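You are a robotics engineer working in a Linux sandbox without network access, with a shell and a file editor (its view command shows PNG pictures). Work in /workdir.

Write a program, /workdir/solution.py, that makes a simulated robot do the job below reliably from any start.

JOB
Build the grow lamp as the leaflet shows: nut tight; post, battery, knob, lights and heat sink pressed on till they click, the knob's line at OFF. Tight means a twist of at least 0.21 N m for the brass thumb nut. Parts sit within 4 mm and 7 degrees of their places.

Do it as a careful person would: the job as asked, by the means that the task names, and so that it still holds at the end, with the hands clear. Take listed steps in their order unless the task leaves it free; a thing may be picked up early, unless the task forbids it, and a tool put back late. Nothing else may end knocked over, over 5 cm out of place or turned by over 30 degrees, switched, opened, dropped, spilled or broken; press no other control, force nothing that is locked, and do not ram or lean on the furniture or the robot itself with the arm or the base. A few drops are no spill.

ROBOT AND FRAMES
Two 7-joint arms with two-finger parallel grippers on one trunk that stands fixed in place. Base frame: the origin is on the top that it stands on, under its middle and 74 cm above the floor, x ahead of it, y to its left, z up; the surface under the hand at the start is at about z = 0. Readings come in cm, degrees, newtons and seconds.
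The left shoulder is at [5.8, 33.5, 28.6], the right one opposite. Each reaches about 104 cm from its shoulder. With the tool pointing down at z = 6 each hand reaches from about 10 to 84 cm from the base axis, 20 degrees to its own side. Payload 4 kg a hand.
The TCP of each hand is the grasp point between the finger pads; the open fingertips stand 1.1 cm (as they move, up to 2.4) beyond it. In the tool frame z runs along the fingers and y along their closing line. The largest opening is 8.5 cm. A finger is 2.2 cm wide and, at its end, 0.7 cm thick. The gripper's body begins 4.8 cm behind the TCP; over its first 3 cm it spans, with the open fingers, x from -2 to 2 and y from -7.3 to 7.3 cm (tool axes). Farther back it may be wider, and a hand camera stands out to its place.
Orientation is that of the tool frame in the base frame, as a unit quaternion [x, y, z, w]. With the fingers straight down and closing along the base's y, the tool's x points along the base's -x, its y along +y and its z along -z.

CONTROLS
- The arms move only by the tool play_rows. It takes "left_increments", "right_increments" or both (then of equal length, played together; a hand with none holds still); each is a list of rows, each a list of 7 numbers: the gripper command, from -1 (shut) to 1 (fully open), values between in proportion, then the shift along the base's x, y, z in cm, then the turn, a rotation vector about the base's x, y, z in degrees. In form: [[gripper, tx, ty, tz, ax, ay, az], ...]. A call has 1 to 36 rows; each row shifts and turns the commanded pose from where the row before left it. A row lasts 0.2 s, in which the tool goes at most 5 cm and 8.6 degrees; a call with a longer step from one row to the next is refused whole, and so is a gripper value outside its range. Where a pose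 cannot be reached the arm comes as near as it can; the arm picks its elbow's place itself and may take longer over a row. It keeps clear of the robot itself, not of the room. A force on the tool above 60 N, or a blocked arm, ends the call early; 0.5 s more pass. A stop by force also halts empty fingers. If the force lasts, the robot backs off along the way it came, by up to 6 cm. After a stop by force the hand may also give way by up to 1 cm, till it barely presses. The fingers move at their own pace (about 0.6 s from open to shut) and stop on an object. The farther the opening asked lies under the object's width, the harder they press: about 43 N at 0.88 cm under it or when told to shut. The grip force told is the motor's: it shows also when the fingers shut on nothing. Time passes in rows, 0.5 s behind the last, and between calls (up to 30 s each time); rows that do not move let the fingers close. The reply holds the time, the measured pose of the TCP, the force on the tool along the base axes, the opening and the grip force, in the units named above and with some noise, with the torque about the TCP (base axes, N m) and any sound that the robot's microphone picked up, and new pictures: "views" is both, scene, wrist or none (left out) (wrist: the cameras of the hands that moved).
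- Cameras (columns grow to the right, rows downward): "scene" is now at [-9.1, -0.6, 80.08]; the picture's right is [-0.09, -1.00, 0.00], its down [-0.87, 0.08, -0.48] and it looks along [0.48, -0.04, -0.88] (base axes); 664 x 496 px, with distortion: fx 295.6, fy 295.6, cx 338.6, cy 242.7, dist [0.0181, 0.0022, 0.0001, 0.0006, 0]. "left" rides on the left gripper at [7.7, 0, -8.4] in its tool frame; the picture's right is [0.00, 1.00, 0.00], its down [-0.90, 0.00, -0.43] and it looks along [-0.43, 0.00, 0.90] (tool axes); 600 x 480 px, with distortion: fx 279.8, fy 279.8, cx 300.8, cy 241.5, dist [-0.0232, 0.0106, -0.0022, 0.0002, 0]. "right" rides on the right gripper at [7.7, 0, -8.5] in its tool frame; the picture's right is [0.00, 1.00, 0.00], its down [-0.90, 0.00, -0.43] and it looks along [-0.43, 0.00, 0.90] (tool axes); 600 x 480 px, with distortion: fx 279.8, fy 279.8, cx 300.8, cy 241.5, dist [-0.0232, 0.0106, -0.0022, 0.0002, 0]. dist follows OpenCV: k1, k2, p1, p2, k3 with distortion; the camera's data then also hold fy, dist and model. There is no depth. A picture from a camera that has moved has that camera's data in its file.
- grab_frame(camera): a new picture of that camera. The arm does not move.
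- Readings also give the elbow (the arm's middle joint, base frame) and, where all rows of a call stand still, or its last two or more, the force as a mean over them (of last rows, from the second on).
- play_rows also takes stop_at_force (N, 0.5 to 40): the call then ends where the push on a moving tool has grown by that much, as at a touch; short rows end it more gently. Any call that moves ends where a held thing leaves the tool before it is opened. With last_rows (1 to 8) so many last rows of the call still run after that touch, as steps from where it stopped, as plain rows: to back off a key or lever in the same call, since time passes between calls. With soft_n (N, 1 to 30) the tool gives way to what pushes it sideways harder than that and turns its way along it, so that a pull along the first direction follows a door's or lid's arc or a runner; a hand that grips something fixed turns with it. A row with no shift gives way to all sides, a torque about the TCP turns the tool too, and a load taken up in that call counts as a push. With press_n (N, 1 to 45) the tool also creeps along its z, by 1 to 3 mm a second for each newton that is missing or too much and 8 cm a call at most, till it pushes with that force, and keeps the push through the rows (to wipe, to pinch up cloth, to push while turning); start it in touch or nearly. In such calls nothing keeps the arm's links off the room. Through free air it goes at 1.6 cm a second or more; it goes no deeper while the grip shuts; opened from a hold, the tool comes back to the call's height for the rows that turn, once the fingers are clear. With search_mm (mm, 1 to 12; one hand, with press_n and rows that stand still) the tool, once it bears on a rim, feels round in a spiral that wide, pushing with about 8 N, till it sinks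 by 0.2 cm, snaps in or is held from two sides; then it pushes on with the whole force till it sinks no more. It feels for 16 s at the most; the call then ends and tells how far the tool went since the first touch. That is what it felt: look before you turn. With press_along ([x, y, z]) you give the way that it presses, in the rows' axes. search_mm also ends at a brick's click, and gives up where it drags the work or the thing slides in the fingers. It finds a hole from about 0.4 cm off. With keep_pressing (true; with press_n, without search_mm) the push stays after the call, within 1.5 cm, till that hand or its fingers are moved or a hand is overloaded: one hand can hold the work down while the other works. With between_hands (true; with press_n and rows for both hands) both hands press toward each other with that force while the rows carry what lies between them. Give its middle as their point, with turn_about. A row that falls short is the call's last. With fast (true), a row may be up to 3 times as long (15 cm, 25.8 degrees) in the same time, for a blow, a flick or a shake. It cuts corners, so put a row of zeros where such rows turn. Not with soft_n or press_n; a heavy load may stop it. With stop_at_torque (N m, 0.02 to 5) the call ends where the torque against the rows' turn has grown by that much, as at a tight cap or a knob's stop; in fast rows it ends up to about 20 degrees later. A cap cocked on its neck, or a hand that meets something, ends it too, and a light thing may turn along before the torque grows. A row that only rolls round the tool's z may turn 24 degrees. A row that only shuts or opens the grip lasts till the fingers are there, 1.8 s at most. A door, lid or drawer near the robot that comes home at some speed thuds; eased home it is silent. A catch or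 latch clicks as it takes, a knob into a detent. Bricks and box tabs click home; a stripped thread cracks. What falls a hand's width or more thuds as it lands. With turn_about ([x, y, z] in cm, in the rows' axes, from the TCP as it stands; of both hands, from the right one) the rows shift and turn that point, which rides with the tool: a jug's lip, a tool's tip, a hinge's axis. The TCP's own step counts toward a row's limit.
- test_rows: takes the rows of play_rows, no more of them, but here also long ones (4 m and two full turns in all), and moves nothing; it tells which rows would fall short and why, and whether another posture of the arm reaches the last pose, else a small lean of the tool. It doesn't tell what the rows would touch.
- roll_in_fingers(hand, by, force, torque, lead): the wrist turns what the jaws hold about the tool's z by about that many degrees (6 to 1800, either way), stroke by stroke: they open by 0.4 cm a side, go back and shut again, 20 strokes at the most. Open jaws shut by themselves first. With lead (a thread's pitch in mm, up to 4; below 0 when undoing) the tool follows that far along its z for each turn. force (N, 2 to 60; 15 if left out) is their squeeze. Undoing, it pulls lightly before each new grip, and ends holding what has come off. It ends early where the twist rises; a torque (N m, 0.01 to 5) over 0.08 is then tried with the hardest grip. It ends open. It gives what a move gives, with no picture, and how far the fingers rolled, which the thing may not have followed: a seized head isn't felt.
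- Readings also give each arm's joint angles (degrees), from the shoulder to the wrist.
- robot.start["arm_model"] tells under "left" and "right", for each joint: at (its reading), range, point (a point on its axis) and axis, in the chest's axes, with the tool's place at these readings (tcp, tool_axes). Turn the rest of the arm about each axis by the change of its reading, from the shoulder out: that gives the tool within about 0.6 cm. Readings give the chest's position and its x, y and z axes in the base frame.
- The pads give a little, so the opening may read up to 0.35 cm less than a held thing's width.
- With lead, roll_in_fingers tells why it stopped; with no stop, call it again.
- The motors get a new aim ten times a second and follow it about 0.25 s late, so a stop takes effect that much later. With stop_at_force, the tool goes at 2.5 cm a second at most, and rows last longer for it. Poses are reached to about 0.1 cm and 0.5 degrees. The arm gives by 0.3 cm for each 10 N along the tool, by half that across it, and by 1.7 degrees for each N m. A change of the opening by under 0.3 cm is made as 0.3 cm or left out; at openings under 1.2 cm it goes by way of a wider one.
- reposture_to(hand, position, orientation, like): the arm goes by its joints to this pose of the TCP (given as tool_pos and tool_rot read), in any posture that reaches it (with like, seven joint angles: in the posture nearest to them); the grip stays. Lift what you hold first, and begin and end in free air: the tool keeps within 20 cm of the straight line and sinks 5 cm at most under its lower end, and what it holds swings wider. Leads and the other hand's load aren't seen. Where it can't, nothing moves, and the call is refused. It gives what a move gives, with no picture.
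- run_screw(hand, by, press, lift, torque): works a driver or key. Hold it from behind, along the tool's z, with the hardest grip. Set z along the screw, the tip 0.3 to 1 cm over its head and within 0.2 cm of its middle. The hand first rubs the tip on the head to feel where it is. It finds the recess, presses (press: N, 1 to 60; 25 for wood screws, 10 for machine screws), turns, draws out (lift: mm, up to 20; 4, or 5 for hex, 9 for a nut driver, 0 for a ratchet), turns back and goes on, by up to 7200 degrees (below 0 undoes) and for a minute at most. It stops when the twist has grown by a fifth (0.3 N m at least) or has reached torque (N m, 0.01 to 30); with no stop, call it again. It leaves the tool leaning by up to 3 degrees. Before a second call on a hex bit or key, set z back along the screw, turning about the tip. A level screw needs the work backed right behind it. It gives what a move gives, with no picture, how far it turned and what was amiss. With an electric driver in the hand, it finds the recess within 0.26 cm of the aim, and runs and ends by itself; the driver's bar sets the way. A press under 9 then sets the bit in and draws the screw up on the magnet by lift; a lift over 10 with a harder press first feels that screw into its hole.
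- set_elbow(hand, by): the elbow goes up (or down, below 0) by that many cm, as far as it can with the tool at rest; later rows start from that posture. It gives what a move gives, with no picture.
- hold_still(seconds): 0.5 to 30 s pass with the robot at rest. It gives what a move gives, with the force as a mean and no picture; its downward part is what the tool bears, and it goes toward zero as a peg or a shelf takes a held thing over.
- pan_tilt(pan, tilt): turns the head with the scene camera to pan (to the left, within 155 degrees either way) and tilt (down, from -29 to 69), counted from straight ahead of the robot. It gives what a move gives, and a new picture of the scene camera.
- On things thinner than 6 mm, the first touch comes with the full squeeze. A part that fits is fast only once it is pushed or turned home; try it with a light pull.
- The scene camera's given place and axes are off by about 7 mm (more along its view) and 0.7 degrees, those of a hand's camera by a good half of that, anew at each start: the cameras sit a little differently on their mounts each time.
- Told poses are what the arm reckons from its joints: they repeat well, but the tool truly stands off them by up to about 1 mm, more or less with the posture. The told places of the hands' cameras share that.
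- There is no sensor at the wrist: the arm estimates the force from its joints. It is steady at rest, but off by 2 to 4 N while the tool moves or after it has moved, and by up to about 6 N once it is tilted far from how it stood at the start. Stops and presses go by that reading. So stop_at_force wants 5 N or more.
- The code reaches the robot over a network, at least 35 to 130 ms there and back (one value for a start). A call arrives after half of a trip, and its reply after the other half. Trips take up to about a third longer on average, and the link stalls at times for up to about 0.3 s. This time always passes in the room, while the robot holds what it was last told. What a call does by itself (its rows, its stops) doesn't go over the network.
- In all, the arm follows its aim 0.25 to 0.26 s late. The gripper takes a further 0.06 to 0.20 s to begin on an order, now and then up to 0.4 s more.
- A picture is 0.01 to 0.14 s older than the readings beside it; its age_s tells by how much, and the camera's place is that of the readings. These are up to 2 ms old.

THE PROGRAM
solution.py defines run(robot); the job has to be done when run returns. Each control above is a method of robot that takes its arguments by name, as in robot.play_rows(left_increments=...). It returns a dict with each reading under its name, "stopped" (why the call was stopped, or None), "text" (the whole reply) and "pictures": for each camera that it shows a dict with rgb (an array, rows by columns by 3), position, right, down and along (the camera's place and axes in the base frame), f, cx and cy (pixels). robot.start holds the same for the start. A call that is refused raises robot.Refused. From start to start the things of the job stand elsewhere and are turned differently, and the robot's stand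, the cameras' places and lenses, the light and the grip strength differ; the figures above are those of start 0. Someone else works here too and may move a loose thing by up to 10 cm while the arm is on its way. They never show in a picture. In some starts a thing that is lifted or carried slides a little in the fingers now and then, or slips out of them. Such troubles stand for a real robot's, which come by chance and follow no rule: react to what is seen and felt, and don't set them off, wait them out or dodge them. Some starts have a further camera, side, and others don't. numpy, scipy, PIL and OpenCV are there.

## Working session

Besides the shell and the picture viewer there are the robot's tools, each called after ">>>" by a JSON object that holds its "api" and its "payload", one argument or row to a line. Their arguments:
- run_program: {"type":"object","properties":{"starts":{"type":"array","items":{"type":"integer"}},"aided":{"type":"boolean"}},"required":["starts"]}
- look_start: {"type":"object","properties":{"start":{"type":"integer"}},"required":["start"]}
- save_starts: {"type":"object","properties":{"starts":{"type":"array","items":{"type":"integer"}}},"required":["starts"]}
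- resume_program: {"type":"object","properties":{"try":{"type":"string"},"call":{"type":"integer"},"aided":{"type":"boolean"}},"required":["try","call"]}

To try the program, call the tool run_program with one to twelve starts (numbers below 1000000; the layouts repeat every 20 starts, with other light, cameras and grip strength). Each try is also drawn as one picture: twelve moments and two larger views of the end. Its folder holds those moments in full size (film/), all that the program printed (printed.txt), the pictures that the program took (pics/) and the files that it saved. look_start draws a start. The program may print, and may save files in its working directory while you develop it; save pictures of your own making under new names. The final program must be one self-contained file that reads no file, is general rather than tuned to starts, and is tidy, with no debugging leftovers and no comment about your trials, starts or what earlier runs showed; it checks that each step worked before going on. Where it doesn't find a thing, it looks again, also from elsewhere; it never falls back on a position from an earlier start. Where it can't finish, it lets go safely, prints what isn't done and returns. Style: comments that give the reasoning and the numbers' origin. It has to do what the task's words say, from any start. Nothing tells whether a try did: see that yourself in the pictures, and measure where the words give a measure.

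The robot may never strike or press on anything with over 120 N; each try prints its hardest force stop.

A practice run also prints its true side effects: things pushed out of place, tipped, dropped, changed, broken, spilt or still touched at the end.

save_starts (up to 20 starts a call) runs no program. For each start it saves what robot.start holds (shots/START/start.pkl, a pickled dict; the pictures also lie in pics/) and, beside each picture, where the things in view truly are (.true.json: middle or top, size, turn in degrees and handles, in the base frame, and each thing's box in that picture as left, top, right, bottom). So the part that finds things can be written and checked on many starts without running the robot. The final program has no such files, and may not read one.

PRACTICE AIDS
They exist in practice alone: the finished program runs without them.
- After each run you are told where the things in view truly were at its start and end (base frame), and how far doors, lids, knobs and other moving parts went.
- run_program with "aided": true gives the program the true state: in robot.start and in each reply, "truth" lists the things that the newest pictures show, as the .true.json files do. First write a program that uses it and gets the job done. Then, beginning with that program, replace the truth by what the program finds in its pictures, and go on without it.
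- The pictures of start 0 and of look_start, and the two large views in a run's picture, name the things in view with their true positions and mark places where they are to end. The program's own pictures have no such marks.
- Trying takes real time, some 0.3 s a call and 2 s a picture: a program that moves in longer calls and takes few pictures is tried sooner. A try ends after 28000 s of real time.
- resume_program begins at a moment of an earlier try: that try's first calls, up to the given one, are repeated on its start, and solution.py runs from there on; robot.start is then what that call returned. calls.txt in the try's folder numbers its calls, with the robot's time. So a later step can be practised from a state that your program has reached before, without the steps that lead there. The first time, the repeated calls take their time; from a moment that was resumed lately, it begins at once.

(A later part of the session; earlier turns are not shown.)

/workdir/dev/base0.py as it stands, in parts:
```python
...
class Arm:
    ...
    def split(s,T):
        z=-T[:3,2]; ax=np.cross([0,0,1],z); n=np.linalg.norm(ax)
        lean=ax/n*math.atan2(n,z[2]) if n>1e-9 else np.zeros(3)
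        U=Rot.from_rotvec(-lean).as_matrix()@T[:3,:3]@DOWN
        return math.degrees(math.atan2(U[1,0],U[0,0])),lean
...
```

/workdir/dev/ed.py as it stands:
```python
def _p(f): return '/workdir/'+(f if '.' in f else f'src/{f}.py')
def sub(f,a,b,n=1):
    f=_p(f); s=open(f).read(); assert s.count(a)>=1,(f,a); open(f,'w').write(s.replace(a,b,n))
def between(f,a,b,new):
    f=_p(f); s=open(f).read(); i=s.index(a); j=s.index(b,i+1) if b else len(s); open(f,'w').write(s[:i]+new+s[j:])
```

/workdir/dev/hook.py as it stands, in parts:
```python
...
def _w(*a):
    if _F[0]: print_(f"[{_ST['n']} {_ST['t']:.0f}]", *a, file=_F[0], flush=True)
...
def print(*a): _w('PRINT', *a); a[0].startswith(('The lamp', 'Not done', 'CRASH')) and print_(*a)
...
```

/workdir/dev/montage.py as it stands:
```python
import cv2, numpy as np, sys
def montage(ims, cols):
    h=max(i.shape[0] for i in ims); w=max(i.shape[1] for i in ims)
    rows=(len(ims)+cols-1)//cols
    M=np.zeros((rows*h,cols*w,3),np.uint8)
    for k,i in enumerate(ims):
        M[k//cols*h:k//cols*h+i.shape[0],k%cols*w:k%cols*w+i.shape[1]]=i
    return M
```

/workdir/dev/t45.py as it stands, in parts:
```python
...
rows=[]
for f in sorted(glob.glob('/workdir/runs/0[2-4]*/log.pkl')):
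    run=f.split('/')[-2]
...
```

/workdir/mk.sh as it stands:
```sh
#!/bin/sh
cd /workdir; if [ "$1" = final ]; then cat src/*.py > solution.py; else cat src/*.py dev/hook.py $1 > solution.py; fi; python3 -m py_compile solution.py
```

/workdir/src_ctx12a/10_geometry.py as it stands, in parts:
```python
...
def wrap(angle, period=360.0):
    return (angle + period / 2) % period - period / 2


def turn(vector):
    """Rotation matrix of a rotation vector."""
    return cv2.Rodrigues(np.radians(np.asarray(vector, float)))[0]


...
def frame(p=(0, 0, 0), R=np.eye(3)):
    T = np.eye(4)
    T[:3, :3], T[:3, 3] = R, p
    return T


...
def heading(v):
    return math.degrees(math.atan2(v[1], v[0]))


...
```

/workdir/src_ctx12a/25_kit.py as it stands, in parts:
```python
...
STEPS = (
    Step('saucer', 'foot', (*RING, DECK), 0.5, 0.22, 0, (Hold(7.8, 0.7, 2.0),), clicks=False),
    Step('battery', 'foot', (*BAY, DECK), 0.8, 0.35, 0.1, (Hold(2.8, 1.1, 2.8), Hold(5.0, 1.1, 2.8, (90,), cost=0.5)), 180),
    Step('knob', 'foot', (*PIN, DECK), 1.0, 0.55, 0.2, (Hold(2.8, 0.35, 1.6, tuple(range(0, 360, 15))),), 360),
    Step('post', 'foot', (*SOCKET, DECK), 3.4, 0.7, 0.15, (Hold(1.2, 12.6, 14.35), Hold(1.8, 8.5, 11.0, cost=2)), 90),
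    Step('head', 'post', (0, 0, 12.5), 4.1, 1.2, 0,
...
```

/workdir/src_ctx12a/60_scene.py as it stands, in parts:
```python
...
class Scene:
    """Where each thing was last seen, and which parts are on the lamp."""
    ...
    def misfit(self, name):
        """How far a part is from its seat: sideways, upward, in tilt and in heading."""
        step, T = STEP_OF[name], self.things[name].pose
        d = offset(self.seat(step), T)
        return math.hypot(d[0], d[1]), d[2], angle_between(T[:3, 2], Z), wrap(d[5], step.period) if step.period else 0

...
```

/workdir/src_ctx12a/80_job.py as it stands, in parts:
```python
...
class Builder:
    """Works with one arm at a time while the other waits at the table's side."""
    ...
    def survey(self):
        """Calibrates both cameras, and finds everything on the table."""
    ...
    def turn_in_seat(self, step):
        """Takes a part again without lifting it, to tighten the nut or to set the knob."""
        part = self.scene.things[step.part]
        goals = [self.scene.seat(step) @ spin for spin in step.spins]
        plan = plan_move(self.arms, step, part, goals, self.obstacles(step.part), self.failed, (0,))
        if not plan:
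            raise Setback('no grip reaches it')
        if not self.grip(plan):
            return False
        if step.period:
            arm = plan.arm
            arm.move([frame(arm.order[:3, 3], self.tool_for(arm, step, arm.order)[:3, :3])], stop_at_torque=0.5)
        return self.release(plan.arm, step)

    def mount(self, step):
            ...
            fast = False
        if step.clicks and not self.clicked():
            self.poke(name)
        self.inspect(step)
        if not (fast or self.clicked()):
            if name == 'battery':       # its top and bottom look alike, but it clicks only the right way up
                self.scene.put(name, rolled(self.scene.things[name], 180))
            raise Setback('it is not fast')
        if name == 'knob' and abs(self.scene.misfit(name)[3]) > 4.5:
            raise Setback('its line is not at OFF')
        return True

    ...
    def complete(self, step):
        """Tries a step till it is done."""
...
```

View /workdir/view/a.png

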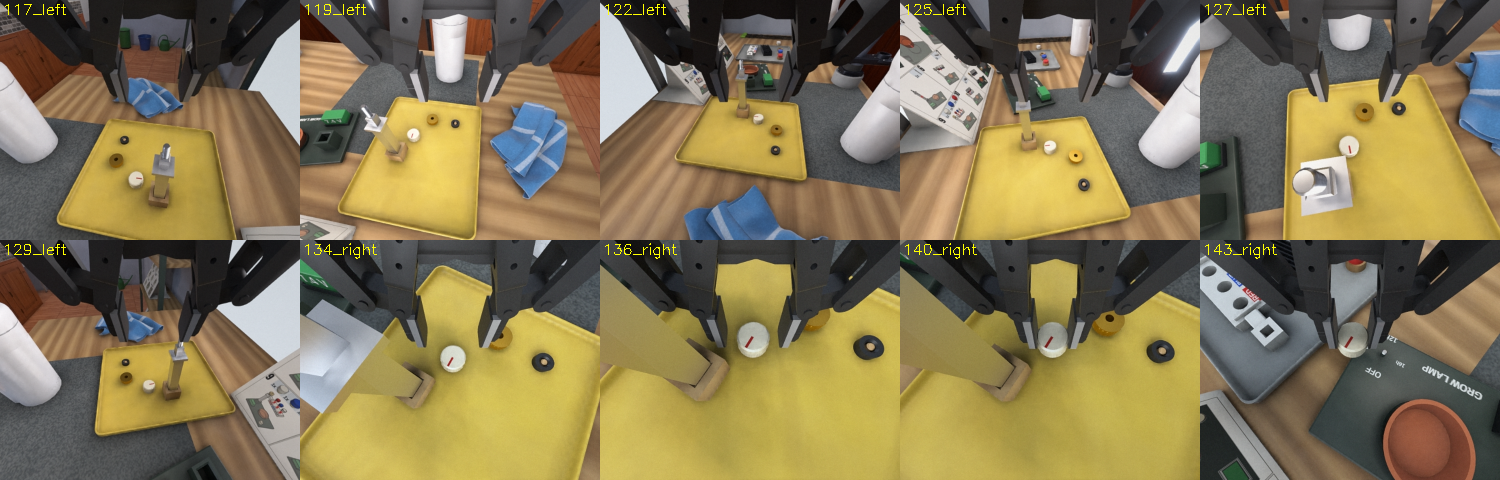

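```bash
cd /workdir/dev; sed -n '/^class Run/,$p' lib.py; cat hook.py | head -70
```

```text
class Run:
    """a logged dev run: view(n) for call n, truth(n)"""
    def __init__(s,name):
        s.d=f'/workdir/runs/{name}'; s.L=pickle.load(open(s.d+'/log.pkl','rb')); s.R=pickle.load(open(s.d+'/rec.pkl','rb'))
        fs=[f for f in sorted(glob.glob(s.d+'/pics/*.png')) if '/000_' not in f]
        ns=[n for n,(m,k,r) in enumerate(s.L) if n and r.get('pictures')]
        s.files=dict(zip(ns,fs)); s.arms={}
        for side in ('right','left'):
            a=FakeArm(side); rs=[r for r in s.R if r['side']==side]
            if rs: a.correction=rs[-1]['corr']; a.told_mount=rs[-1]['mount']
            s.arms[side]=a
        for a in s.arms.values():
            vs=[v for v in map(s.view,sorted(s.files)[:14]) if v.arm is a]
            if vs: balance(a,vs)
    def view(s,n):
        r=s.L[n][2]; side=next(iter(r['pictures'])); p=dict(r['pictures'][side]); p['rgb']=cv2.imread(s.files[n])[...,::-1].copy()
        return View(s.arms[side],{**r,'pictures':{side:p}})
    def truth(s,n):
        t={}
        for m,k,r in s.L[:n+1]: t.update({x['name']:x for x in r.get('truth') or []})
        return t
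    def rec(s,n,kind=None): return [r for r in s.R if r['n']==n and kind in (None,r['kind'])]


# ==== development hook (not part of the final program)
import pickle as _pk, time as _tm, traceback as _tb
np.set_printoptions(precision=2, suppress=True, linewidth=220)
_REPLAY = False; _F = [None]; _LOG = []; _NAME = {id(k.shape): n for n, k in KINDS.items()}; _ST = {'t': 0, 'truth': {}, 'n': 0, 'stamp': {}}
_TN = {'foot':'lamp foot','saucer':'clay saucer','head':'white lamp head','spacer':'black spacer','battery':'green battery','knob':'timer knob','post':'square lamp post','nut':'brass thumb nut','red light':'red plug-in light','blue light':'blue plug-in light','white light':'white plug-in light','heat sink':'black heat sink','leaflet':'grow lamp leaflet','yellow tray':'yellow lamp tray','grey tray':'grey lamp tray'}
def _w(*a):
    if _F[0]: print_(f"[{_ST['n']} {_ST['t']:.0f}]", *a, file=_F[0], flush=True)
def _tr(n):
    t = _ST['truth'].get(_TN[n])
    return f"T{t['centre']} y{t['yaw']:.0f} t{t['tilt']}" + ('' if _ST['stamp'][_TN[n]] == _ST['n'] else '(old)') if t else ''
def _bd(b, T=None):
    T = b.pose if T is None else T
    return f"{apply(T, b.shape.middle)} y{heading(T[:3,0]):.1f} t{angle_between(T[:3,2], Z):.1f} s{b.score:.2f}"
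import fcntl as _fc, weakref as _wr, resource as _rs, ctypes as _ct
_LK = []; _VS = _wr.WeakSet()
def _lock(views):
    _VS.update(views)
    while not _LK and len(views) > 5 and not _REPLAY:
        for i in (0, 1):
            f = open(f'/tmp/devlock{i}', 'w')
            try: _fc.flock(f, _fc.LOCK_EX | _fc.LOCK_NB); _LK.append(f); return
            except OSError: f.close()
        import select; select.select([], [], [], 1.0)
def _unlock():
    if _LK:
        for v in _VS:
            for a in ('tones', 'slopes', 'level', 'open_pixels'): v.__dict__.pop(a, None)
        _ct.CDLL('libc.so.6').malloc_trim(0); _LK.pop().close()
_search = search
def search(kind, views, *a): _lock(views); return _search(kind, views, *a)
class _Proxy:
    def __init__(s, r): s.r = r; s.start = r.start; s.Refused = r.Refused; _LOG.append(('start', {}, s.pack(r.start)))
    def pack(s, rep):
        rep = dict(rep); rep['pictures'] = {k: {**p, 'rgb': None} for k, p in (rep.get('pictures') or {}).items()}
        return rep
    def __getattr__(s, m):
        def f(**k):
            if _ST['n'] > 750: raise RuntimeError('too long')
            _unlock(); rep = getattr(s.r, m)(**k); _ST['n'] += 1; _ST['t'] = rep.get('time_s', 0)
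            if not _REPLAY: _LOG.append((m, k, s.pack(rep)))
            for t in rep.get('truth') or []: _ST['truth'][t['name']] = t; _ST['stamp'][t['name']] = _ST['n']
            x = [l for l in rep['text'].split('\n') if not l.startswith(('stops so far', 'left_', 'right_', 'chest', 'head pan', 'time_s', 'left joints', 'right joints'))]
            side = k.get('hand') or ('left' if 'left_increments' in k else 'right')
            o = {a: b for a, b in k.items() if a in ('press_n', 'search_mm', 'torque')}
            if x or o or m != 'play_rows': _w('   ', m[:4], side[0], o, ' | '.join(x)[:260], rep[side + '_tool_pos'], 'F', rep[side + '_contact_force'], 'w', rep[side + '_width'])
            return rep
        return f
def _wrap(owner, name, after):
    get = (lambda: globals()[name]) if owner is None else (lambda: getattr(owner, name)); f = get()
    def g(*a, **k):
        try: r = f(*a, **k)
        except Setback as e:
            if not hasattr(e, 'told'): e.told = 1; _w('!! SETBACK in', name, e)
            raise
        after(r, *a, **k); return r
    globals().__setitem__(name, g) if owner is None else setattr(owner, name, g)
_wrap(None, 'search', lambda r, kind, views, *a: _w('search', _NAME[id(kind.shape)], len(views), ' | '.join(_bd(b) for b in r[:2]), _tr(_NAME[id(kind.shape)])))
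_wrap(None, 'calibrate', lambda r, arm, *a: _w('calib', arm.side, f'{r:.2f}', offset(np.eye(4), arm.correction)))
_wrap(None, 'balance', lambda r, arm, *a: _w('gains', arm.side, arm.gains))
_last = [None]; _REC = []
def _rec(kind, name, body, view, **k):
    t = _ST['truth'].get(_TN[name]); fresh = t and _ST['stamp'][_TN[name]] == _ST['n']
    _REC.append(dict(kind=kind, name=name, n=_ST['n'], side=view.arm.side, pose=view.place(body), middle=apply(view.place(body), body.shape.middle), score=body.score, tool=view.tool, corr=view.arm.correction.copy(), mount=view.arm.told_mount.copy(), truth=t if fresh else None, **k))
_wrap(None, 'appraise', lambda r, *a: _last.__setitem__(0, r))
_wrap(None, 'refit', lambda r, *a: _last.__setitem__(0, r))
_wrap(Builder, 'inspect', lambda r, s, st: _w('  misfit', np.array(s.scene.misfit(st.part))))
_wrap(Builder, 'follow', lambda r, s, name, views: (r and _last.__setitem__(0, s.scene.things[name])) or _rec('follow', name, _last[0], views[-1], ok=r, views=len(views)) or _w('  follow', name, len(views), 'ok' if r else 'FAIL', _bd(_last[0]), _tr(name)))
_wrap(Builder, 'follow_held', lambda r, s, arm, v: _rec('held', _NAME[id(arm.held.shape)], arm.held, v[-1]) or _w('  held', _bd(arm.held, v[-1].place(arm.held)), 'tool', apply(arm.held.pose, arm.held.shape.middle), _tr(_NAME[id(arm.held.shape)])))
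```

```bash
cd /workdir/dev; cat > t46.py <<'E'
from lib import *
import re
out=[]
for f in sorted(glob.glob('/workdir/runs/0[2-4]*/log.pkl')):
    run=f.split('/')[-2]
    L=pickle.load(open(f,'rb')); t={}
    for m,k,r in L: t.update({x['name']:x for x in r.get('truth') or []})
    txt=open(f.replace('log.pkl','log.txt')).read()
    if 'timer knob' not in t or 'lamp foot' not in t: continue
    if abs(t['timer knob']['centre'][2]-2.1)>.1: continue
    ms=re.findall(r'follow knob.*\n.*misfit \[(.*?)\]',txt)
    if ms: out.append((run[:3]+'_'+run[9:],round(wrap(t['timer knob']['yaw']-t['lamp foot']['yaw'])),[round(float(m.split()[3]),1) for m in ms]))
e=np.array([o[1] for o in out]); m=np.array([o[2][-1] for o in out])
print(len(out),dict(zip(*map(lambda a:a.tolist(),np.unique(e,return_counts=True)))))
print('meas-true sd',(m-e).std().round(2),'max',np.abs(m-e).max().round(1))
print([o for o in out if abs(o[1])>=3 or len(o[2])>1 or abs(o[2][-1])>2.5])
E
python t46.py; cd ..; python - <<'E'
import cv2,numpy as np,glob,json
ims=[]
for n in ('145_right','163_right','172_left','177_left','187_left'):
    im=cv2.imread(f'runs/043_start212/pics/{n}.png')[::-1,::-1].copy()
    im=cv2.resize(im,(400,320),interpolation=cv2.INTER_AREA); cv2.putText(im,n,(2,14),0,.5,(0,255,255),1); ims.append(im)
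cv2.imwrite('view/a.png',np.hstack(ims[:3]))
E
```

```text
73 {-3: 1, -2: 2, -1: 16, 0: 45, 1: 9}
meas-true sd 0.82 max 2.1
[('042_87', -3, [-2.2])]
```

View /workdir/view/a.png

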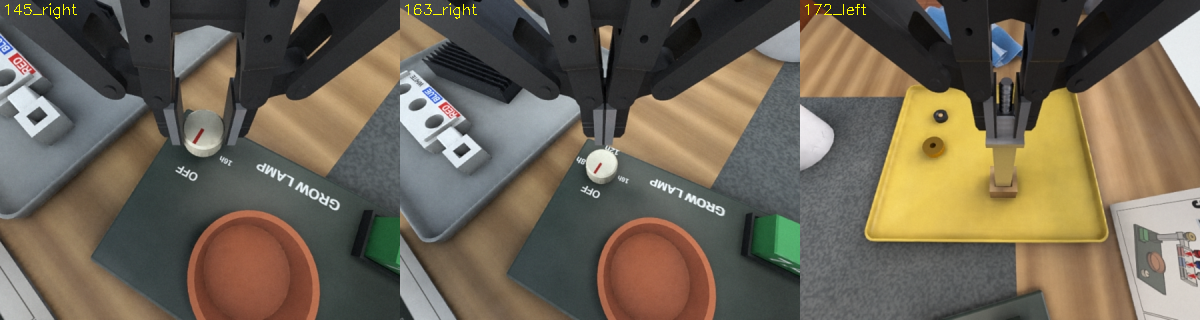

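```bash
cd /workdir; cat > dev/knobtest.py <<'E'

# knob seated wrong on purpose; stops after the knob
_off=[None]
_seat=Scene.seat
def _seat2(s,step):
    T=_seat(s,step)
    return T@frame(R=turn(_off[0]*Z)) if step.part=='knob' and _off[0] else T
Scene.seat=_seat2
_rel=Builder.release
def _rel2(s,arm,step):
    r=_rel(s,arm,step)
    if step.part=='knob': _off[0]=0
    return r
Builder.release=_rel2
def _build(s):
    s.survey(); _off[0]=(6,-12,25)[int(abs(s.robot.start['left_tool_pos'][0])*100)%3]; _w('OFFSET',_off[0])
    s.complete(STEPS[2])
Builder.build=_build
E
./mk.sh dev/knobtest.py; tail -32 dev/hook.py | cut -c1-200
```

```text
            if not hasattr(e, 'told'): e.told = 1; _w('!! SETBACK in', name, e)
            raise
        after(r, *a, **k); return r
    globals().__setitem__(name, g) if owner is None else setattr(owner, name, g)
_wrap(None, 'search', lambda r, kind, views, *a: _w('search', _NAME[id(kind.shape)], len(views), ' | '.join(_bd(b) for b in r[:2]), _tr(_NAME[id(kind.shape)])))
_wrap(None, 'calibrate', lambda r, arm, *a: _w('calib', arm.side, f'{r:.2f}', offset(np.eye(4), arm.correction)))
_wrap(None, 'balance', lambda r, arm, *a: _w('gains', arm.side, arm.gains))
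_last = [None]; _REC = []
def _rec(kind, name, body, view, **k):
    t = _ST['truth'].get(_TN[name]); fresh = t and _ST['stamp'][_TN[name]] == _ST['n']
    _REC.append(dict(kind=kind, name=name, n=_ST['n'], side=view.arm.side, pose=view.place(body), middle=apply(view.place(body), body.shape.middle), score=body.score, tool=view.tool, corr=view.arm.cor
_wrap(None, 'appraise', lambda r, *a: _last.__setitem__(0, r))
_wrap(None, 'refit', lambda r, *a: _last.__setitem__(0, r))
_wrap(Builder, 'inspect', lambda r, s, st: _w('  misfit', np.array(s.scene.misfit(st.part))))
_wrap(Builder, 'follow', lambda r, s, name, views: (r and _last.__setitem__(0, s.scene.things[name])) or _rec('follow', name, _last[0], views[-1], ok=r, views=len(views)) or _w('  follow', name, len(v
_wrap(Builder, 'follow_held', lambda r, s, arm, v: _rec('held', _NAME[id(arm.held.shape)], arm.held, v[-1]) or _w('  held', _bd(arm.held, v[-1].place(arm.held)), 'tool', apply(arm.held.pose, arm.held.
_wrap(Builder, 'choose', lambda r, s, st: _w('== NOGRIP', st.part) if r[0] is None else _w('== PLAN', st.part, r[0].arm.side, 'direct' if r[1] else 'DETOUR', f'cost {r[0].cost:.1f} slant {slant(s.scen
_wrap(None, 'plan_shift', lambda r, *a: _w('== PUSH again' if r[3] else '== DRAG again', r[0].side, r[1][:3, 3], f'slant {slant(r[1]):.0f}', r[2]))
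_wrap(Builder, 'line_up', lambda r, s, arm, st, T: _w('  lined', r[:3, 3]))
_wrap(Builder, 'mount', lambda r, s, st: _w('DONE' if r else 'again', st.part, _tr(st.part), f'cpu {_tm.process_time():.0f} mb {_rs.getrusage(0).ru_maxrss >> 10}'))
_wrap(Arm, 'move', lambda r, arm, path, *a, **k: r or _w('  MOVE ENDED', path[-1][:3, 3], arm.pose[:3, 3], arm.joints))
_wrap(Builder, 'check_saucer', lambda r, s: _w('again: saucer checked', np.array(s.scene.misfit('saucer')), _tr('saucer')))
for _n in ('grip', 'insert', 'poke', 'route', 'locate', 'inspect', 'set_down', 'put_away', 'survey'): _wrap(Builder, _n, lambda *a, **k: None)
_run = run
print_ = print
def print(*a): _w('PRINT', *a); a[0].startswith(('The lamp', 'Not done', 'CRASH')) and print_(*a)
def run(robot):
    _F[0] = open('log.txt', 'w')
    try: _run(_Proxy(robot))
    except Exception: _w(_tb.format_exc()); print('CRASH', _tb.format_exc()[-120:])
    finally:
        if not _REPLAY: _pk.dump(_LOG, open('log.pkl', 'wb')); _pk.dump(_REC, open('rec.pkl', 'wb'))
```

>>> {"api": "run_program", "payload": {
  "starts": [91,92,93,94],
  "aided": true
}}

```text
start 91: the program ran to its end; ended at 240 s after 81 calls; force stops 0; side effects: none; picture: runs/046_start91/film.png
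truly, at the start (base frame, cm): lamp foot middle [25.4, -5.6, 2.3], turned -162.0 degrees; clay saucer middle [35.4, 31.4, 1.4], turned -87.0 degrees; white lamp head middle [37.5, -30.9, 1.4], turned -90.0 degrees; black spacer middle [20.4, 32.2, 0.8], turned -87.0 degrees; green battery middle [21.0, 19.2, 1.8], turned -87.0 degrees; timer knob middle [26.6, 32.0, 1.3], turned -87.0 degrees; square lamp post middle [30.9, 21.2, 8.7], turned -87.0 degrees; brass thumb nut middle [20.7, 26.2, 1.1], turned -87.0 degrees; red plug-in light middle [21.5, -24.5, 1.5], turned -90.0 degrees; blue plug-in light middle [23.2, -32.9, 1.5], turned 18.0 degrees; white plug-in light middle [23.8, -48.5, 1.1], turned 124.0 degrees; black heat sink middle [29.6, -32.4, 1.6], turned 81.0 degrees; grow lamp leaflet middle [55.5, -2.0, 13.3], turned -90.0 degrees; yellow lamp tray middle [28.7, 26.6, 1.7], turned -87.0 degrees; grey lamp tray middle [30.0, -31.0, 0.7], turned -90.0 degrees
truly, at the end (base frame, cm): lamp foot middle [25.4, -5.6, 2.3], turned -162.0 degrees; clay saucer middle [35.4, 31.4, 1.4], turned -87.0 degrees; white lamp head middle [37.5, -30.9, 1.4], turned -90.0 degrees; black spacer middle [20.4, 32.2, 0.8], turned -87.0 degrees; green battery middle [21.0, 19.2, 1.8], turned -87.0 degrees; timer knob middle [16.0, -4.3, 2.1], turned -162.0 degrees; square lamp post middle [30.9, 21.2, 8.7], turned -87.0 degrees; brass thumb nut middle [20.7, 26.2, 1.1], turned -87.0 degrees; red plug-in light middle [21.5, -24.5, 1.5], turned -90.0 degrees; blue plug-in light middle [23.2, -32.9, 1.5], turned 18.0 degrees; white plug-in light middle [23.8, -48.5, 1.1], turned 124.0 degrees; black heat sink middle [29.6, -32.4, 1.6], turned 81.0 degrees; tube plug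 middle [49.3, -62.0, 0.7], turned 90.0 degrees; tube plug middle [49.3, -63.9, 0.7], turned 90.0 degrees; tube plug middle [49.3, -65.8, 0.7], turned 90.0 degrees; blue towel middle [21.9, 52.0, 2.0], its own corners [[20.0, 52.3, 0.1], [13.5, 47.8, 1.2], [30.0, 46.6, 1.5], [36.3, 48.4, 0.1]], 21% lying open
Not done: saucer, battery, post, head, spacer, nut, red light, blue light, white light, heat sink

start 92: the program ran to its end; ended at 237 s after 79 calls; force stops 0; side effects: none; picture: runs/046_start92/film.png
truly, at the start (base frame, cm): lamp foot middle [37.1, 2.1, 2.3], turned -76.0 degrees; clay saucer middle [42.0, 36.5, 1.4], turned -90.0 degrees; white lamp head middle [42.5, -25.9, 1.4], turned -90.0 degrees; black spacer middle [27.0, 38.0, 0.8], turned -90.0 degrees; green battery middle [27.0, 25.0, 1.8], turned -90.0 degrees; timer knob middle [33.2, 37.5, 1.3], turned -90.0 degrees; square lamp post middle [37.0, 26.5, 8.7], turned -90.0 degrees; brass thumb nut middle [27.0, 32.0, 1.1], turned -90.0 degrees; red plug-in light middle [26.5, -19.5, 1.5], turned -90.0 degrees; blue plug-in light middle [26.5, -26.0, 1.5], turned -90.0 degrees; white plug-in light middle [27.6, -43.6, 1.1], turned -18.0 degrees; black heat sink middle [34.7, -28.4, 1.6], turned 104.0 degrees; grow lamp leaflet middle [60.5, 3.0, 13.3], turned -90.0 degrees; yellow lamp tray middle [35.0, 32.0, 1.7], turned -90.0 degrees; grey lamp tray middle [35.0, -26.0, 0.7], turned -90.0 degrees; blue towel middle [26.9, 57.0, 2.0], its own corners [[25.0, 57.3, 0.1], [18.4, 52.8, 1.2], [35.0, 51.6, 1.5], [41.3, 53.4, 0.1]], 21% lying open
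truly, at the end (base frame, cm): lamp foot middle [37.1, 2.1, 2.3], turned -76.0 degrees; clay saucer middle [42.0, 36.5, 1.4], turned -90.0 degrees; white lamp head middle [42.5, -25.9, 1.4], turned -90.0 degrees; black spacer middle [27.0, 38.0, 0.8], turned -90.0 degrees; green battery middle [27.0, 25.0, 1.8], turned -90.0 degrees; timer knob middle [35.1, -7.2, 2.1], turned -81.0 degrees; square lamp post middle [37.0, 26.5, 8.7], turned -90.0 degrees; brass thumb nut middle [27.0, 32.0, 1.1], turned -90.0 degrees; red plug-in light middle [26.5, -19.5, 1.5], turned -90.0 degrees; blue plug-in light middle [26.5, -26.0, 1.5], turned -90.0 degrees; white plug-in light middle [27.6, -43.6, 1.1], turned -18.0 degrees; black heat sink middle [34.7, -28.4, 1.6], turned 104.0 degrees; blue towel middle [26.9, 57.0, 2.0], its own corners [[25.0, 57.3, 0.1], [18.4, 52.8, 1.2], [35.0, 51.6, 1.5], [41.3, 53.4, 0.1]], 21% lying open; drip tube middle [26.5, -57.0, 0.2]; drip tube middle [26.5, -58.9, 0.2]; drip tube middle [26.5, -60.8, 0.2]
Not done: saucer, battery, post, head, spacer, nut, red light, blue light, white light, heat sink

start 93: the program ran to its end; ended at 230 s after 75 calls; force stops 0; side effects: none; picture: runs/046_start93/film.png
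truly, at the start (base frame, cm): lamp foot middle [30.1, -8.1, 2.3], turned 169.0 degrees; clay saucer middle [37.0, 26.5, 1.4], turned -90.0 degrees; white lamp head middle [37.5, -35.9, 1.4], turned -90.0 degrees; black spacer middle [22.0, 28.0, 0.8], turned -90.0 degrees; green battery middle [22.0, 15.0, 1.8], turned -90.0 degrees; timer knob middle [28.2, 27.5, 1.3], turned -90.0 degrees; square lamp post middle [32.0, 16.5, 8.7], turned -90.0 degrees; brass thumb nut middle [22.0, 22.0, 1.1], turned -90.0 degrees; red plug-in light middle [21.5, -29.5, 1.5], turned -90.0 degrees; blue plug-in light middle [21.5, -36.0, 1.5], turned -90.0 degrees; black heat sink middle [29.2, -36.0, 1.6], turned -90.0 degrees; grow lamp leaflet middle [56.1, -12.6, 13.3], turned -90.0 degrees; yellow lamp tray middle [30.0, 22.0, 1.7], turned -90.0 degrees; grey lamp tray middle [30.0, -36.0, 0.7], turned -90.0 degrees
truly, at the end (base frame, cm): lamp foot middle [30.1, -8.1, 2.3], turned 169.0 degrees; clay saucer middle [37.0, 26.5, 1.4], turned -90.0 degrees; white lamp head middle [37.5, -35.9, 1.4], turned -90.0 degrees; black spacer middle [22.0, 28.0, 0.8], turned -90.0 degrees; green battery middle [22.0, 15.0, 1.8], turned -90.0 degrees; timer knob middle [22.5, -2.4, 2.1], turned 168.0 degrees; square lamp post middle [32.0, 16.5, 8.7], turned -90.0 degrees; brass thumb nut middle [22.0, 22.0, 1.1], turned -90.0 degrees; red plug-in light middle [21.5, -29.5, 1.5], turned -90.0 degrees; blue plug-in light middle [21.5, -36.0, 1.5], turned -90.0 degrees; white plug-in light middle [19.0, -45.8, 1.5], turned -95.0 degrees; black heat sink middle [29.2, -36.0, 1.6], turned -90.0 degrees; tube plug middle [49.3, -67.0, 0.7], turned 90.0 degrees; tube plug middle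 [49.3, -68.9, 0.7], turned 90.0 degrees; blue towel middle [21.9, 47.0, 2.0], its own corners [[20.0, 47.3, 0.1], [13.5, 42.8, 1.2], [30.0, 41.6, 1.5], [36.3, 43.4, 0.1]], 21% lying open; tube plug middle [49.3, -70.8, 0.7], turned 90.0 degrees
Not done: saucer, battery, post, head, spacer, nut, red light, blue light, white light, heat sink

start 94: the program ran to its end; ended at 247 s after 82 calls; force stops 0; side effects: none; picture: runs/046_start94/film.png
truly, at the start (base frame, cm): lamp foot middle [25.7, -9.2, 2.3], turned -16.0 degrees; clay saucer middle [36.0, 27.8, 1.4], turned -86.0 degrees; white lamp head middle [37.5, -35.9, 1.4], turned -90.0 degrees; black spacer middle [20.9, 28.4, 0.8], turned -86.0 degrees; green battery middle [21.7, 15.4, 1.8], turned -86.0 degrees; timer knob middle [27.1, 28.3, 1.3], turned -86.0 degrees; square lamp post middle [31.6, 17.5, 8.7], turned -86.0 degrees; brass thumb nut middle [21.3, 22.4, 1.1], turned -86.0 degrees; red plug-in light middle [24.4, -26.6, 1.5], turned 73.0 degrees; blue plug-in light middle [21.5, -36.0, 1.5], turned -90.0 degrees; white plug-in light middle [29.4, -53.8, 1.1], turned -18.0 degrees; black heat sink middle [29.0, -40.2, 1.6], turned 114.0 degrees; grow lamp leaflet middle [56.0, -6.9, 13.3], turned -90.0 degrees; grey lamp tray middle [30.0, -36.0, 0.7], turned -90.0 degrees; yellow lamp tray middle [29.2, 22.9, 1.7], turned -86.0 degrees
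truly, at the end (base frame, cm): lamp foot middle [25.6, -9.2, 2.3], turned -16.0 degrees; clay saucer middle [36.0, 27.8, 1.4], turned -86.0 degrees; white lamp head middle [37.5, -35.9, 1.4], turned -90.0 degrees; black spacer middle [20.9, 28.4, 0.8], turned -86.0 degrees; green battery middle [21.7, 15.4, 1.8], turned -86.0 degrees; timer knob middle [32.6, -15.6, 2.1], turned -16.0 degrees; square lamp post middle [31.6, 17.5, 8.7], turned -86.0 degrees; brass thumb nut middle [21.3, 22.4, 1.1], turned -86.0 degrees; red plug-in light middle [24.4, -26.6, 1.5], turned 73.0 degrees; blue plug-in light middle [21.5, -36.0, 1.5], turned -90.0 degrees; white plug-in light middle [29.4, -53.8, 1.1], turned -18.0 degrees; black heat sink middle [29.0, -40.2, 1.6], turned 114.0 degrees; tube plug middle [49.3, -67.0, 0.7], turned 90.0 degrees; tube plug middle [49.3, -68.9, 0.7], turned 90.0 degrees; blue towel middle [21.9, 47.0, 2.0], its own corners [[20.0, 47.3, 0.1], [13.5, 42.8, 1.2], [30.0, 41.6, 1.5], [36.3, 43.4, 0.1]], 21% lying open; tube plug middle [49.3, -70.8, 0.7], turned 90.0 degrees
Not done: saucer, battery, post, head, spacer, nut, red light, blue light, white light, heat sink
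```

```bash
cd /workdir; ./mk.sh final; for k in 91 92 93 94; do echo "== $k"; grep -E "OFFSET|PRINT|misfit|DONE|again|stopped|MOVE ENDED" runs/046_start$k/log.txt | cut -c1-190; done; echo; sed -n '/OFFSET/,$p' runs/046_start92/log.txt | cut -c1-170
```

```text
== 91
[42 150] OFFSET 6
[57 186]     play r {'press_n': 12.0, 'search_mm': 3} the right tool went since the first touch: [-0.03, -0.03, -0.76] | stopped in row 7 (right hand): it sank and bears again, or is held fr
[70 208]   misfit [0.02 0.02 0.03 6.22]
[70 208] PRINT knob: its line is not at OFF
[80 232]   misfit [0.01 0.07 0.03 1.25]
[80 232] DONE knob T[16.0, -4.3, 2.1] y-162 t0 cpu 53 mb 411
[81 240] PRINT Not done: saucer, battery, post, head, spacer, nut, red light, blue light, white light, heat sink
== 92
[42 151] OFFSET -12
[69 212]   misfit [ 0.02  0.04  0.03 -9.51]
[69 212] PRINT knob: its line is not at OFF
[75 226]     play l {} stopped in row 1 (left hand): the torque grew by the amount asked; the commanded pose is now the measured one [35.06, -7.22, 3.92] F [-0.4, -0.8, -0.3] w 2.76
[75 226]   MOVE ENDED [35.03 -7.09  3.87] [35.06 -7.22  3.92] [ 35.9  48.5 -30.   94.8  32.1  45.5  74.8]
[78 230]   misfit [ 0.05  0.04  0.05 -4.01]
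[78 230] DONE knob T[35.1, -7.2, 2.1] y-81 t0 cpu 51 mb 409
[79 237] PRINT Not done: saucer, battery, post, head, spacer, nut, red light, blue light, white light, heat sink
== 93
[46 162] OFFSET 6
[60 200]     play r {'press_n': 12.0, 'search_mm': 3} the right tool went since the first touch: [-0.15, -0.24, -0.96] | stopped in row 7 (right hand): it sank and bears again, or is held fr
[65 208]   misfit [0.09 0.06 0.03 5.07]
[65 208] PRINT knob: its line is not at OFF
[74 223]   misfit [0.03 0.05 0.05 0.17]
[74 223] DONE knob T[22.5, -2.4, 2.1] y168 t0 cpu 48 mb 414
[75 230] PRINT Not done: saucer, battery, post, head, spacer, nut, red light, blue light, white light, heat sink
== 94
[48 163] OFFSET 6
[68 210]   misfit [0.06 0.02 0.02 5.73]
[68 210] PRINT knob: its line is not at OFF
[81 238]   misfit [0.14 0.04 0.03 0.25]
[81 238] DONE knob T[32.6, -15.6, 2.1] y-16 t0 cpu 53 mb 419
[82 247] PRINT Not done: saucer, battery, post, head, spacer, nut, red light, blue light, white light, heat sink

[42 151] OFFSET -12
[42 151] == PLAN knob left direct cost 1.5 slant 0 open 4.6
[45 167]   follow knob 1 ok [33.17 37.35  1.34] y-88.9 t0.1 s0.71 T[33.2, 37.5, 1.3] y-90 t0
[47 170]   follow knob 1 ok [33.13 37.34  1.3 ] y-90.0 t0.0 s0.81 T[33.2, 37.5, 1.3] y-90 t0
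[47 170]   follow knob 2 ok [33.16 37.35  1.33] y-89.7 t0.0 s0.77 T[33.2, 37.5, 1.3] y-90 t0
[50 174]   held [33.23 37.15  2.28] y-89.6 t0.3 s0.71 tool [-0.01  0.13  1.89] T[33.3, 37.3, 2.2] y-89 t0
[52 183]   held [ 36.13 -10.63   4.99] y-87.9 t0.2 s0.69 tool [-0.02  0.13  1.9 ] T[36.2, -10.5, 5.0] y-88 t0
[52 183]   follow foot 1 ok [37.12  1.91  2.34] y-75.9 t0.2 s0.85 T[37.1, 2.1, 2.3] y-76 t0
[54 186]   held [35.14 -7.35  3.99] y-87.7 t0.4 s0.71 tool [-0.01  0.13  1.9 ] T[35.1, -7.2, 4.0] y-88 t0
[54 186]   follow foot 2 ok [37.13  1.92  2.35] y-76.0 t0.2 s0.83 T[37.1, 2.1, 2.3] y-76 t0
[54 186]   lined [35.13 -7.2   4.  ]
[56 189]     play l {'press_n': 8.0}  [35.14, -7.22, 4.14] F [-2.4, 0.6, 8.2] w 2.76
[57 191]     play l {'press_n': 8.0}  [35.14, -7.22, 4.14] F [-2.2, -0.6, 7.6] w 2.76
[58 193]     play l {'press_n': 18.0}  [35.14, -7.22, 4.12] F [-4.3, 2.3, 17.6] w 2.76
[59 195]     play l {'press_n': 28.0}  [35.14, -7.22, 4.1] F [-6.4, 5.0, 27.3] w 2.76
[64 204]     play l {'press_n': 10.0}  [35.22, -7.38, 5.44] F [-0.8, -0.5, 9.3] w 0.0
[65 206]     play l {'press_n': 10.0}  [35.23, -7.38, 5.44] F [-0.8, -0.5, 9.2] w 0.0
[66 208]     play l {'press_n': 22.0}  [35.24, -7.39, 5.42] F [-3.2, 2.8, 20.9] w 0.0
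[67 210]     play l {'press_n': 32.0} heard: snap [35.25, -7.39, 5.33] F [-5.3, 5.2, 30.8] w 0.0
[69 212]   follow foot 1 ok [37.15  1.92  2.34] y-75.9 t0.2 s0.86 T[37.1, 2.1, 2.3] y-76 t0
[69 212]   follow knob 1 ok [35.15 -7.36  2.14] y-85.5 t0.0 s0.76 T[35.1, -7.2, 2.1] y-85 t0
[69 212]   misfit [ 0.02  0.04  0.03 -9.51]
[69 212] !! SETBACK in mount its line is not at OFF
[69 212] PRINT knob: its line is not at OFF
[71 220]   follow knob 1 ok [35.11 -7.19  2.14] y-84.4 t0.0 s0.82 T[35.1, -7.2, 2.1] y-85 t0
[73 224]   follow knob 1 ok [35.18 -7.13  2.06] y-84.7 t0.1 s0.76 T[35.1, -7.2, 2.1] y-85 t0
[73 224]   follow knob 2 ok [35.11 -7.18  2.15] y-84.2 t0.1 s0.79 T[35.1, -7.2, 2.1] y-85 t0
[75 226]     play l {} stopped in row 1 (left hand): the torque grew by the amount asked; the commanded pose is now the measured one [35.06, -7.22, 3.92] F [-0.4, -0.8, -
[75 226]   MOVE ENDED [35.03 -7.09  3.87] [35.06 -7.22  3.92] [ 35.9  48.5 -30.   94.8  32.1  45.5  74.8]
[78 230]   follow foot 1 ok [37.09  2.04  2.27] y-76.0 t0.2 s0.79 T[37.1, 2.1, 2.3] y-76 t0
[78 230]   follow knob 1 ok [35.1  -7.19  2.14] y-80.0 t0.1 s0.83 T[35.1, -7.2, 2.1] y-81 t0
[78 230]   misfit [ 0.05  0.04  0.05 -4.01]
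[78 230] DONE knob T[35.1, -7.2, 2.1] y-81 t0 cpu 51 mb 409
[79 237] PRINT Not done: saucer, battery, post, head, spacer, nut, red light, blue light, white light, heat sink
```

```bash
cd /workdir/dev; python - <<'E'
from lib import *
for k in (91,92,93,94):
    L=pickle.load(open(f'/workdir/runs/046_start{k}/log.pkl','rb'))
    n=[i for i,(m,a,r) in enumerate(L) if 'stop_at_torque' in a][0]
    s='left' if 'left_increments' in L[n][1] else 'right'
    print(k,s,np.round(L[n][1][s+'_increments'],1).tolist())
    for i in range(n-1,n+3):
        r=L[i][2]; print('  ',i,'yaw %.1f'%heading(Rotation.from_quat(r[s+'_tool_rot']).as_matrix()[:,0]),r[s+'_moment'],r[s+'_contact_force'],r[s+'_width'],r[s+'_grasp_force'],[l[:80] for l in r['text'].splitlines() if l.startswith('heard')])
E
```

```text
91 left [[-1.0, 0.0, 0.0, 0.0, 0.0, -0.1, -7.3]]
   76 yaw 25.2 [-0.2, 0.15, 0.04] [1.4, 1.8, 0.4] 2.79 43.7 []
   77 yaw 18.4 [0.09, 0.37, 0.03] [2.4, -0.2, 0.5] 2.79 43.2 []
   78 yaw 18.3 [0.1, 0.36, -0.05] [2.4, -0.3, 0.5] 4.08 0.1 []
   79 yaw 18.3 [-0.04, 0.11, 0.1] [1.8, 0.4, -1.4] 4.08 0.1 []
92 left [[-1.0, 0.0, 0.0, 0.0, 0.2, 0.0, 8.3]]
   74 yaw -159.6 [0.0, 0.16, 0.07] [0.9, -2.7, 0.0] 2.76 50.9 []
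   75 yaw -155.4 [-0.01, 0.03, -0.04] [-0.4, -0.8, -0.3] 2.76 50.5 []
   76 yaw -155.4 [0.02, 0.06, -0.08] [-0.6, -0.1, -0.4] 4.04 0.1 []
   77 yaw -155.4 [0.19, 0.13, -0.02] [0.1, -0.8, -0.8] 4.04 0.1 []
93 right [[-1.0, 0.0, 0.0, 0.0, 0.1, 0.4, -6.6]]
   70 yaw -4.7 [-0.09, -0.08, 0.06] [0.3, -0.2, 2.0] 2.8 50.7 []
   71 yaw -11.1 [-0.08, 0.03, 0.11] [-0.4, -0.4, 1.9] 2.8 51.1 []
   72 yaw -11.3 [-0.03, -0.03, 0.09] [-0.6, -0.3, 1.7] 4.09 0.1 []
   73 yaw -11.3 [-0.01, -0.06, -0.02] [-1.0, -0.4, -0.9] 4.09 0.1 []
94 left [[-1.0, 0.0, 0.0, 0.0, 0.2, -0.1, -6.1]]
   77 yaw -100.7 [0.08, 0.1, 0.12] [1.2, 0.4, 2.4] 2.8 42.8 []
   78 yaw -106.5 [-0.12, 0.28, 0.09] [1.7, -1.0, 1.5] 2.8 43.4 []
   79 yaw -106.6 [-0.05, 0.18, 0.07] [1.5, 0.3, 1.1] 4.07 0.0 []
   80 yaw -106.6 [0.03, 0.02, 0.0] [0.9, -0.1, -1.1] 4.07 0.1 []
```

```bash
cd /workdir/dev; python - <<'E'
from ed import *
sub('80_job',""", stop_at_torque=0.5)""",")")
sub('80_job',"""        if name == 'knob' and abs(self.scene.misfit(name)[3]) > 4.5:
""","""        if name == 'knob' and abs(self.scene.misfit(name)[3]) > 3:      # read to 2 degrees, and 7 are allowed
""")
E
cd ..; ./mk.sh final; python - <<'E'
import glob,json,numpy as np
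for f in sorted(glob.glob('/workdir/runs/043_start208/pics/*.json'))[30:62]:
    j=json.load(open(f)); print(f[-14:-5],np.round(j['position']).astype(int).tolist(),end='; ')
E
```

```text
097_right [35, 18, 16]; 099_right [38, 17, 15]; 108_right [38, 17, 17]; /112_left [40, 39, 15]; /114_left [40, 39, 12]; /117_left [40, 39, 13]; /120_left [37, -12, 15]; /122_left [39, -7, 14]; /140_left [39, -6, 18]; /142_left [36, 20, 28]; /144_left [36, 20, 24]; /147_left [36, 20, 25]; /150_left [48, 14, 30]; /152_left [45, 15, 29]; /161_left [48, 14, 30]; /163_left [45, 15, 29]; /165_left [45, 15, 29]; /173_left [33, 8, 26]; 182_right [34, 8, 27]; 184_right [34, 8, 24]; 187_right [34, 8, 24]; 189_right [48, 15, 30]; 192_right [45, 16, 29]; 203_right [45, 16, 28]; 206_right [42, -11, 16]; 208_right [42, -11, 12]; 211_right [42, -11, 13]; 213_right [48, 15, 31]; 215_right [45, 16, 30]; 223_right [45, 16, 29]; 225_right [27, 44, 17]; 227_right [27, 45, 13]; 
```

```bash
cd /workdir; python - <<'E'
import cv2,numpy as np,glob,json
ims=[]
for n in ('144_left','147_left','150_left','152_left','161_left','163_left','165_left','173_left'):
    im=cv2.imread(f'runs/043_start208/pics/{n}.png')[::-1,::-1].copy()[40:360,140:460]
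    cv2.putText(im,n,(2,14),0,.5,(0,255,255),1); ims.append(im)
cv2.imwrite('view/a.png',np.vstack([np.hstack(ims[:4]),np.hstack(ims[4:])]))
E
sed -n '118,175p' runs/043_start208/calls.txt | sed 's/play_rows//' | tr '\n' ';'
```

```text
118 309.9 s ;119 310.6 s ;120 316.6 s ;121 317.4 s ;122 319.1 s ;123 319.8 s ;124 321.4 s ;125 323.3 s ;126 325.2 s ;127 331.3 s ;128 333.2 s ;129 335.0 s ;130 336.8 s ;131 337.5 s ;132 339.2 s ;133 340.0 s ;134 341.5 s ;135 342.2 s ;136 343.9 s ;137 345.9 s ;138 362.6 s ;139 364.6 s ;140 366.3 s ;141 370.2 s ;142 370.9 s ;143 372.5 s ;144 374.4 s ;145 376.3 s ;146 377.7 s ;147 379.0 s ;148 384.8 s ;149 391.8 s ;150 392.6 s ;151 395.1 s ;152 395.9 s ;153 397.6 s ;154 398.5 s ;155 399.2 s ;156 403.1 s ;157 403.8 s ;158 405.6 s ;159 406.3 s ;160 407.9 s ;161 409.8 s ;162 411.7 s ;163 413.7 s ;164 415.6 s ;165 417.6 s ;166 419.5 s ;167 421.5 s ;168 423.2 s ;169 424.6 s ;170 425.3 s ;171 429.9 s ;172 430.6 s ;173 433.3 s ;174 434.1 s ;175 435.9 s ;
```

View /workdir/view/a.png

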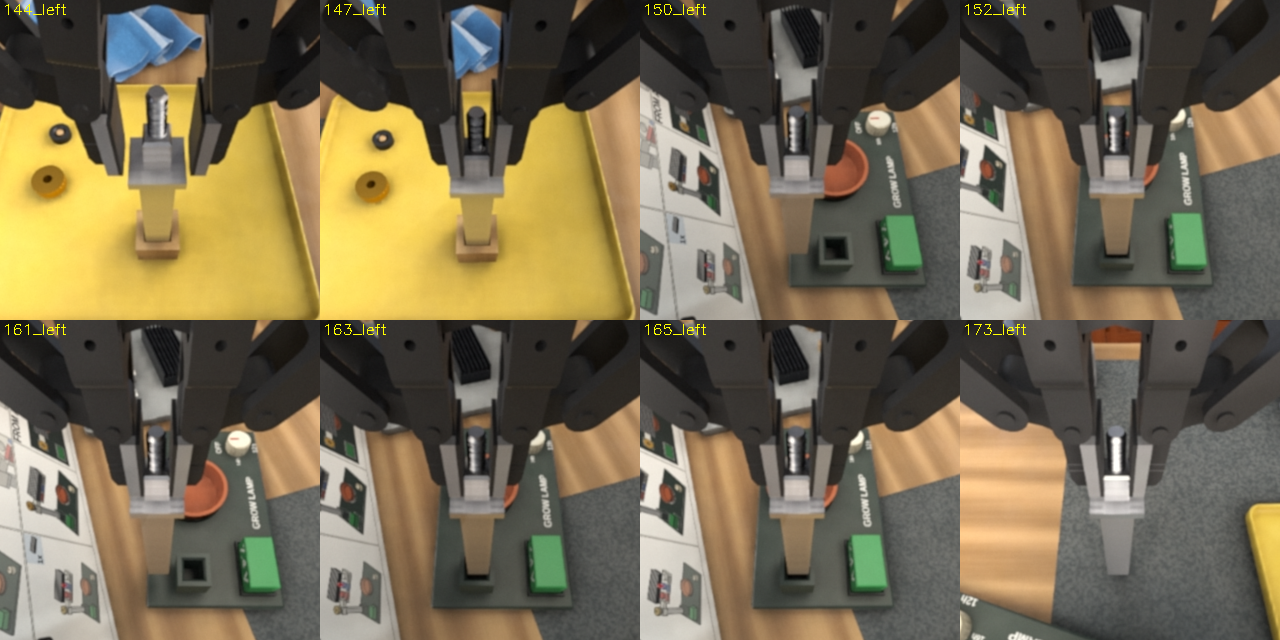

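```bash
cd /workdir; ./mk.sh; grep -c "" /dev/null; grep -h "PRINT" runs/0{19,27,31,39}_*/log.txt | sed 's/.*PRINT //' | sort | uniq -c | sort -rn
```

```text
0
     39 The lamp is built.
     11 battery: it is not fast
      2 white light: it is not between the fingers
      2 battery: it is not between the fingers
      1 red light: it is not between the fingers
      1 post: it slipped out of the fingers
      1 post: it does not go in
      1 head: the foot is nowhere to be seen
      1 battery: it slipped out of the fingers
      1 Stopped: the battery could not be put on.
      1 Not done: battery, knob, post, head, spacer, nut, red light, blue light, white light, heat sink
```

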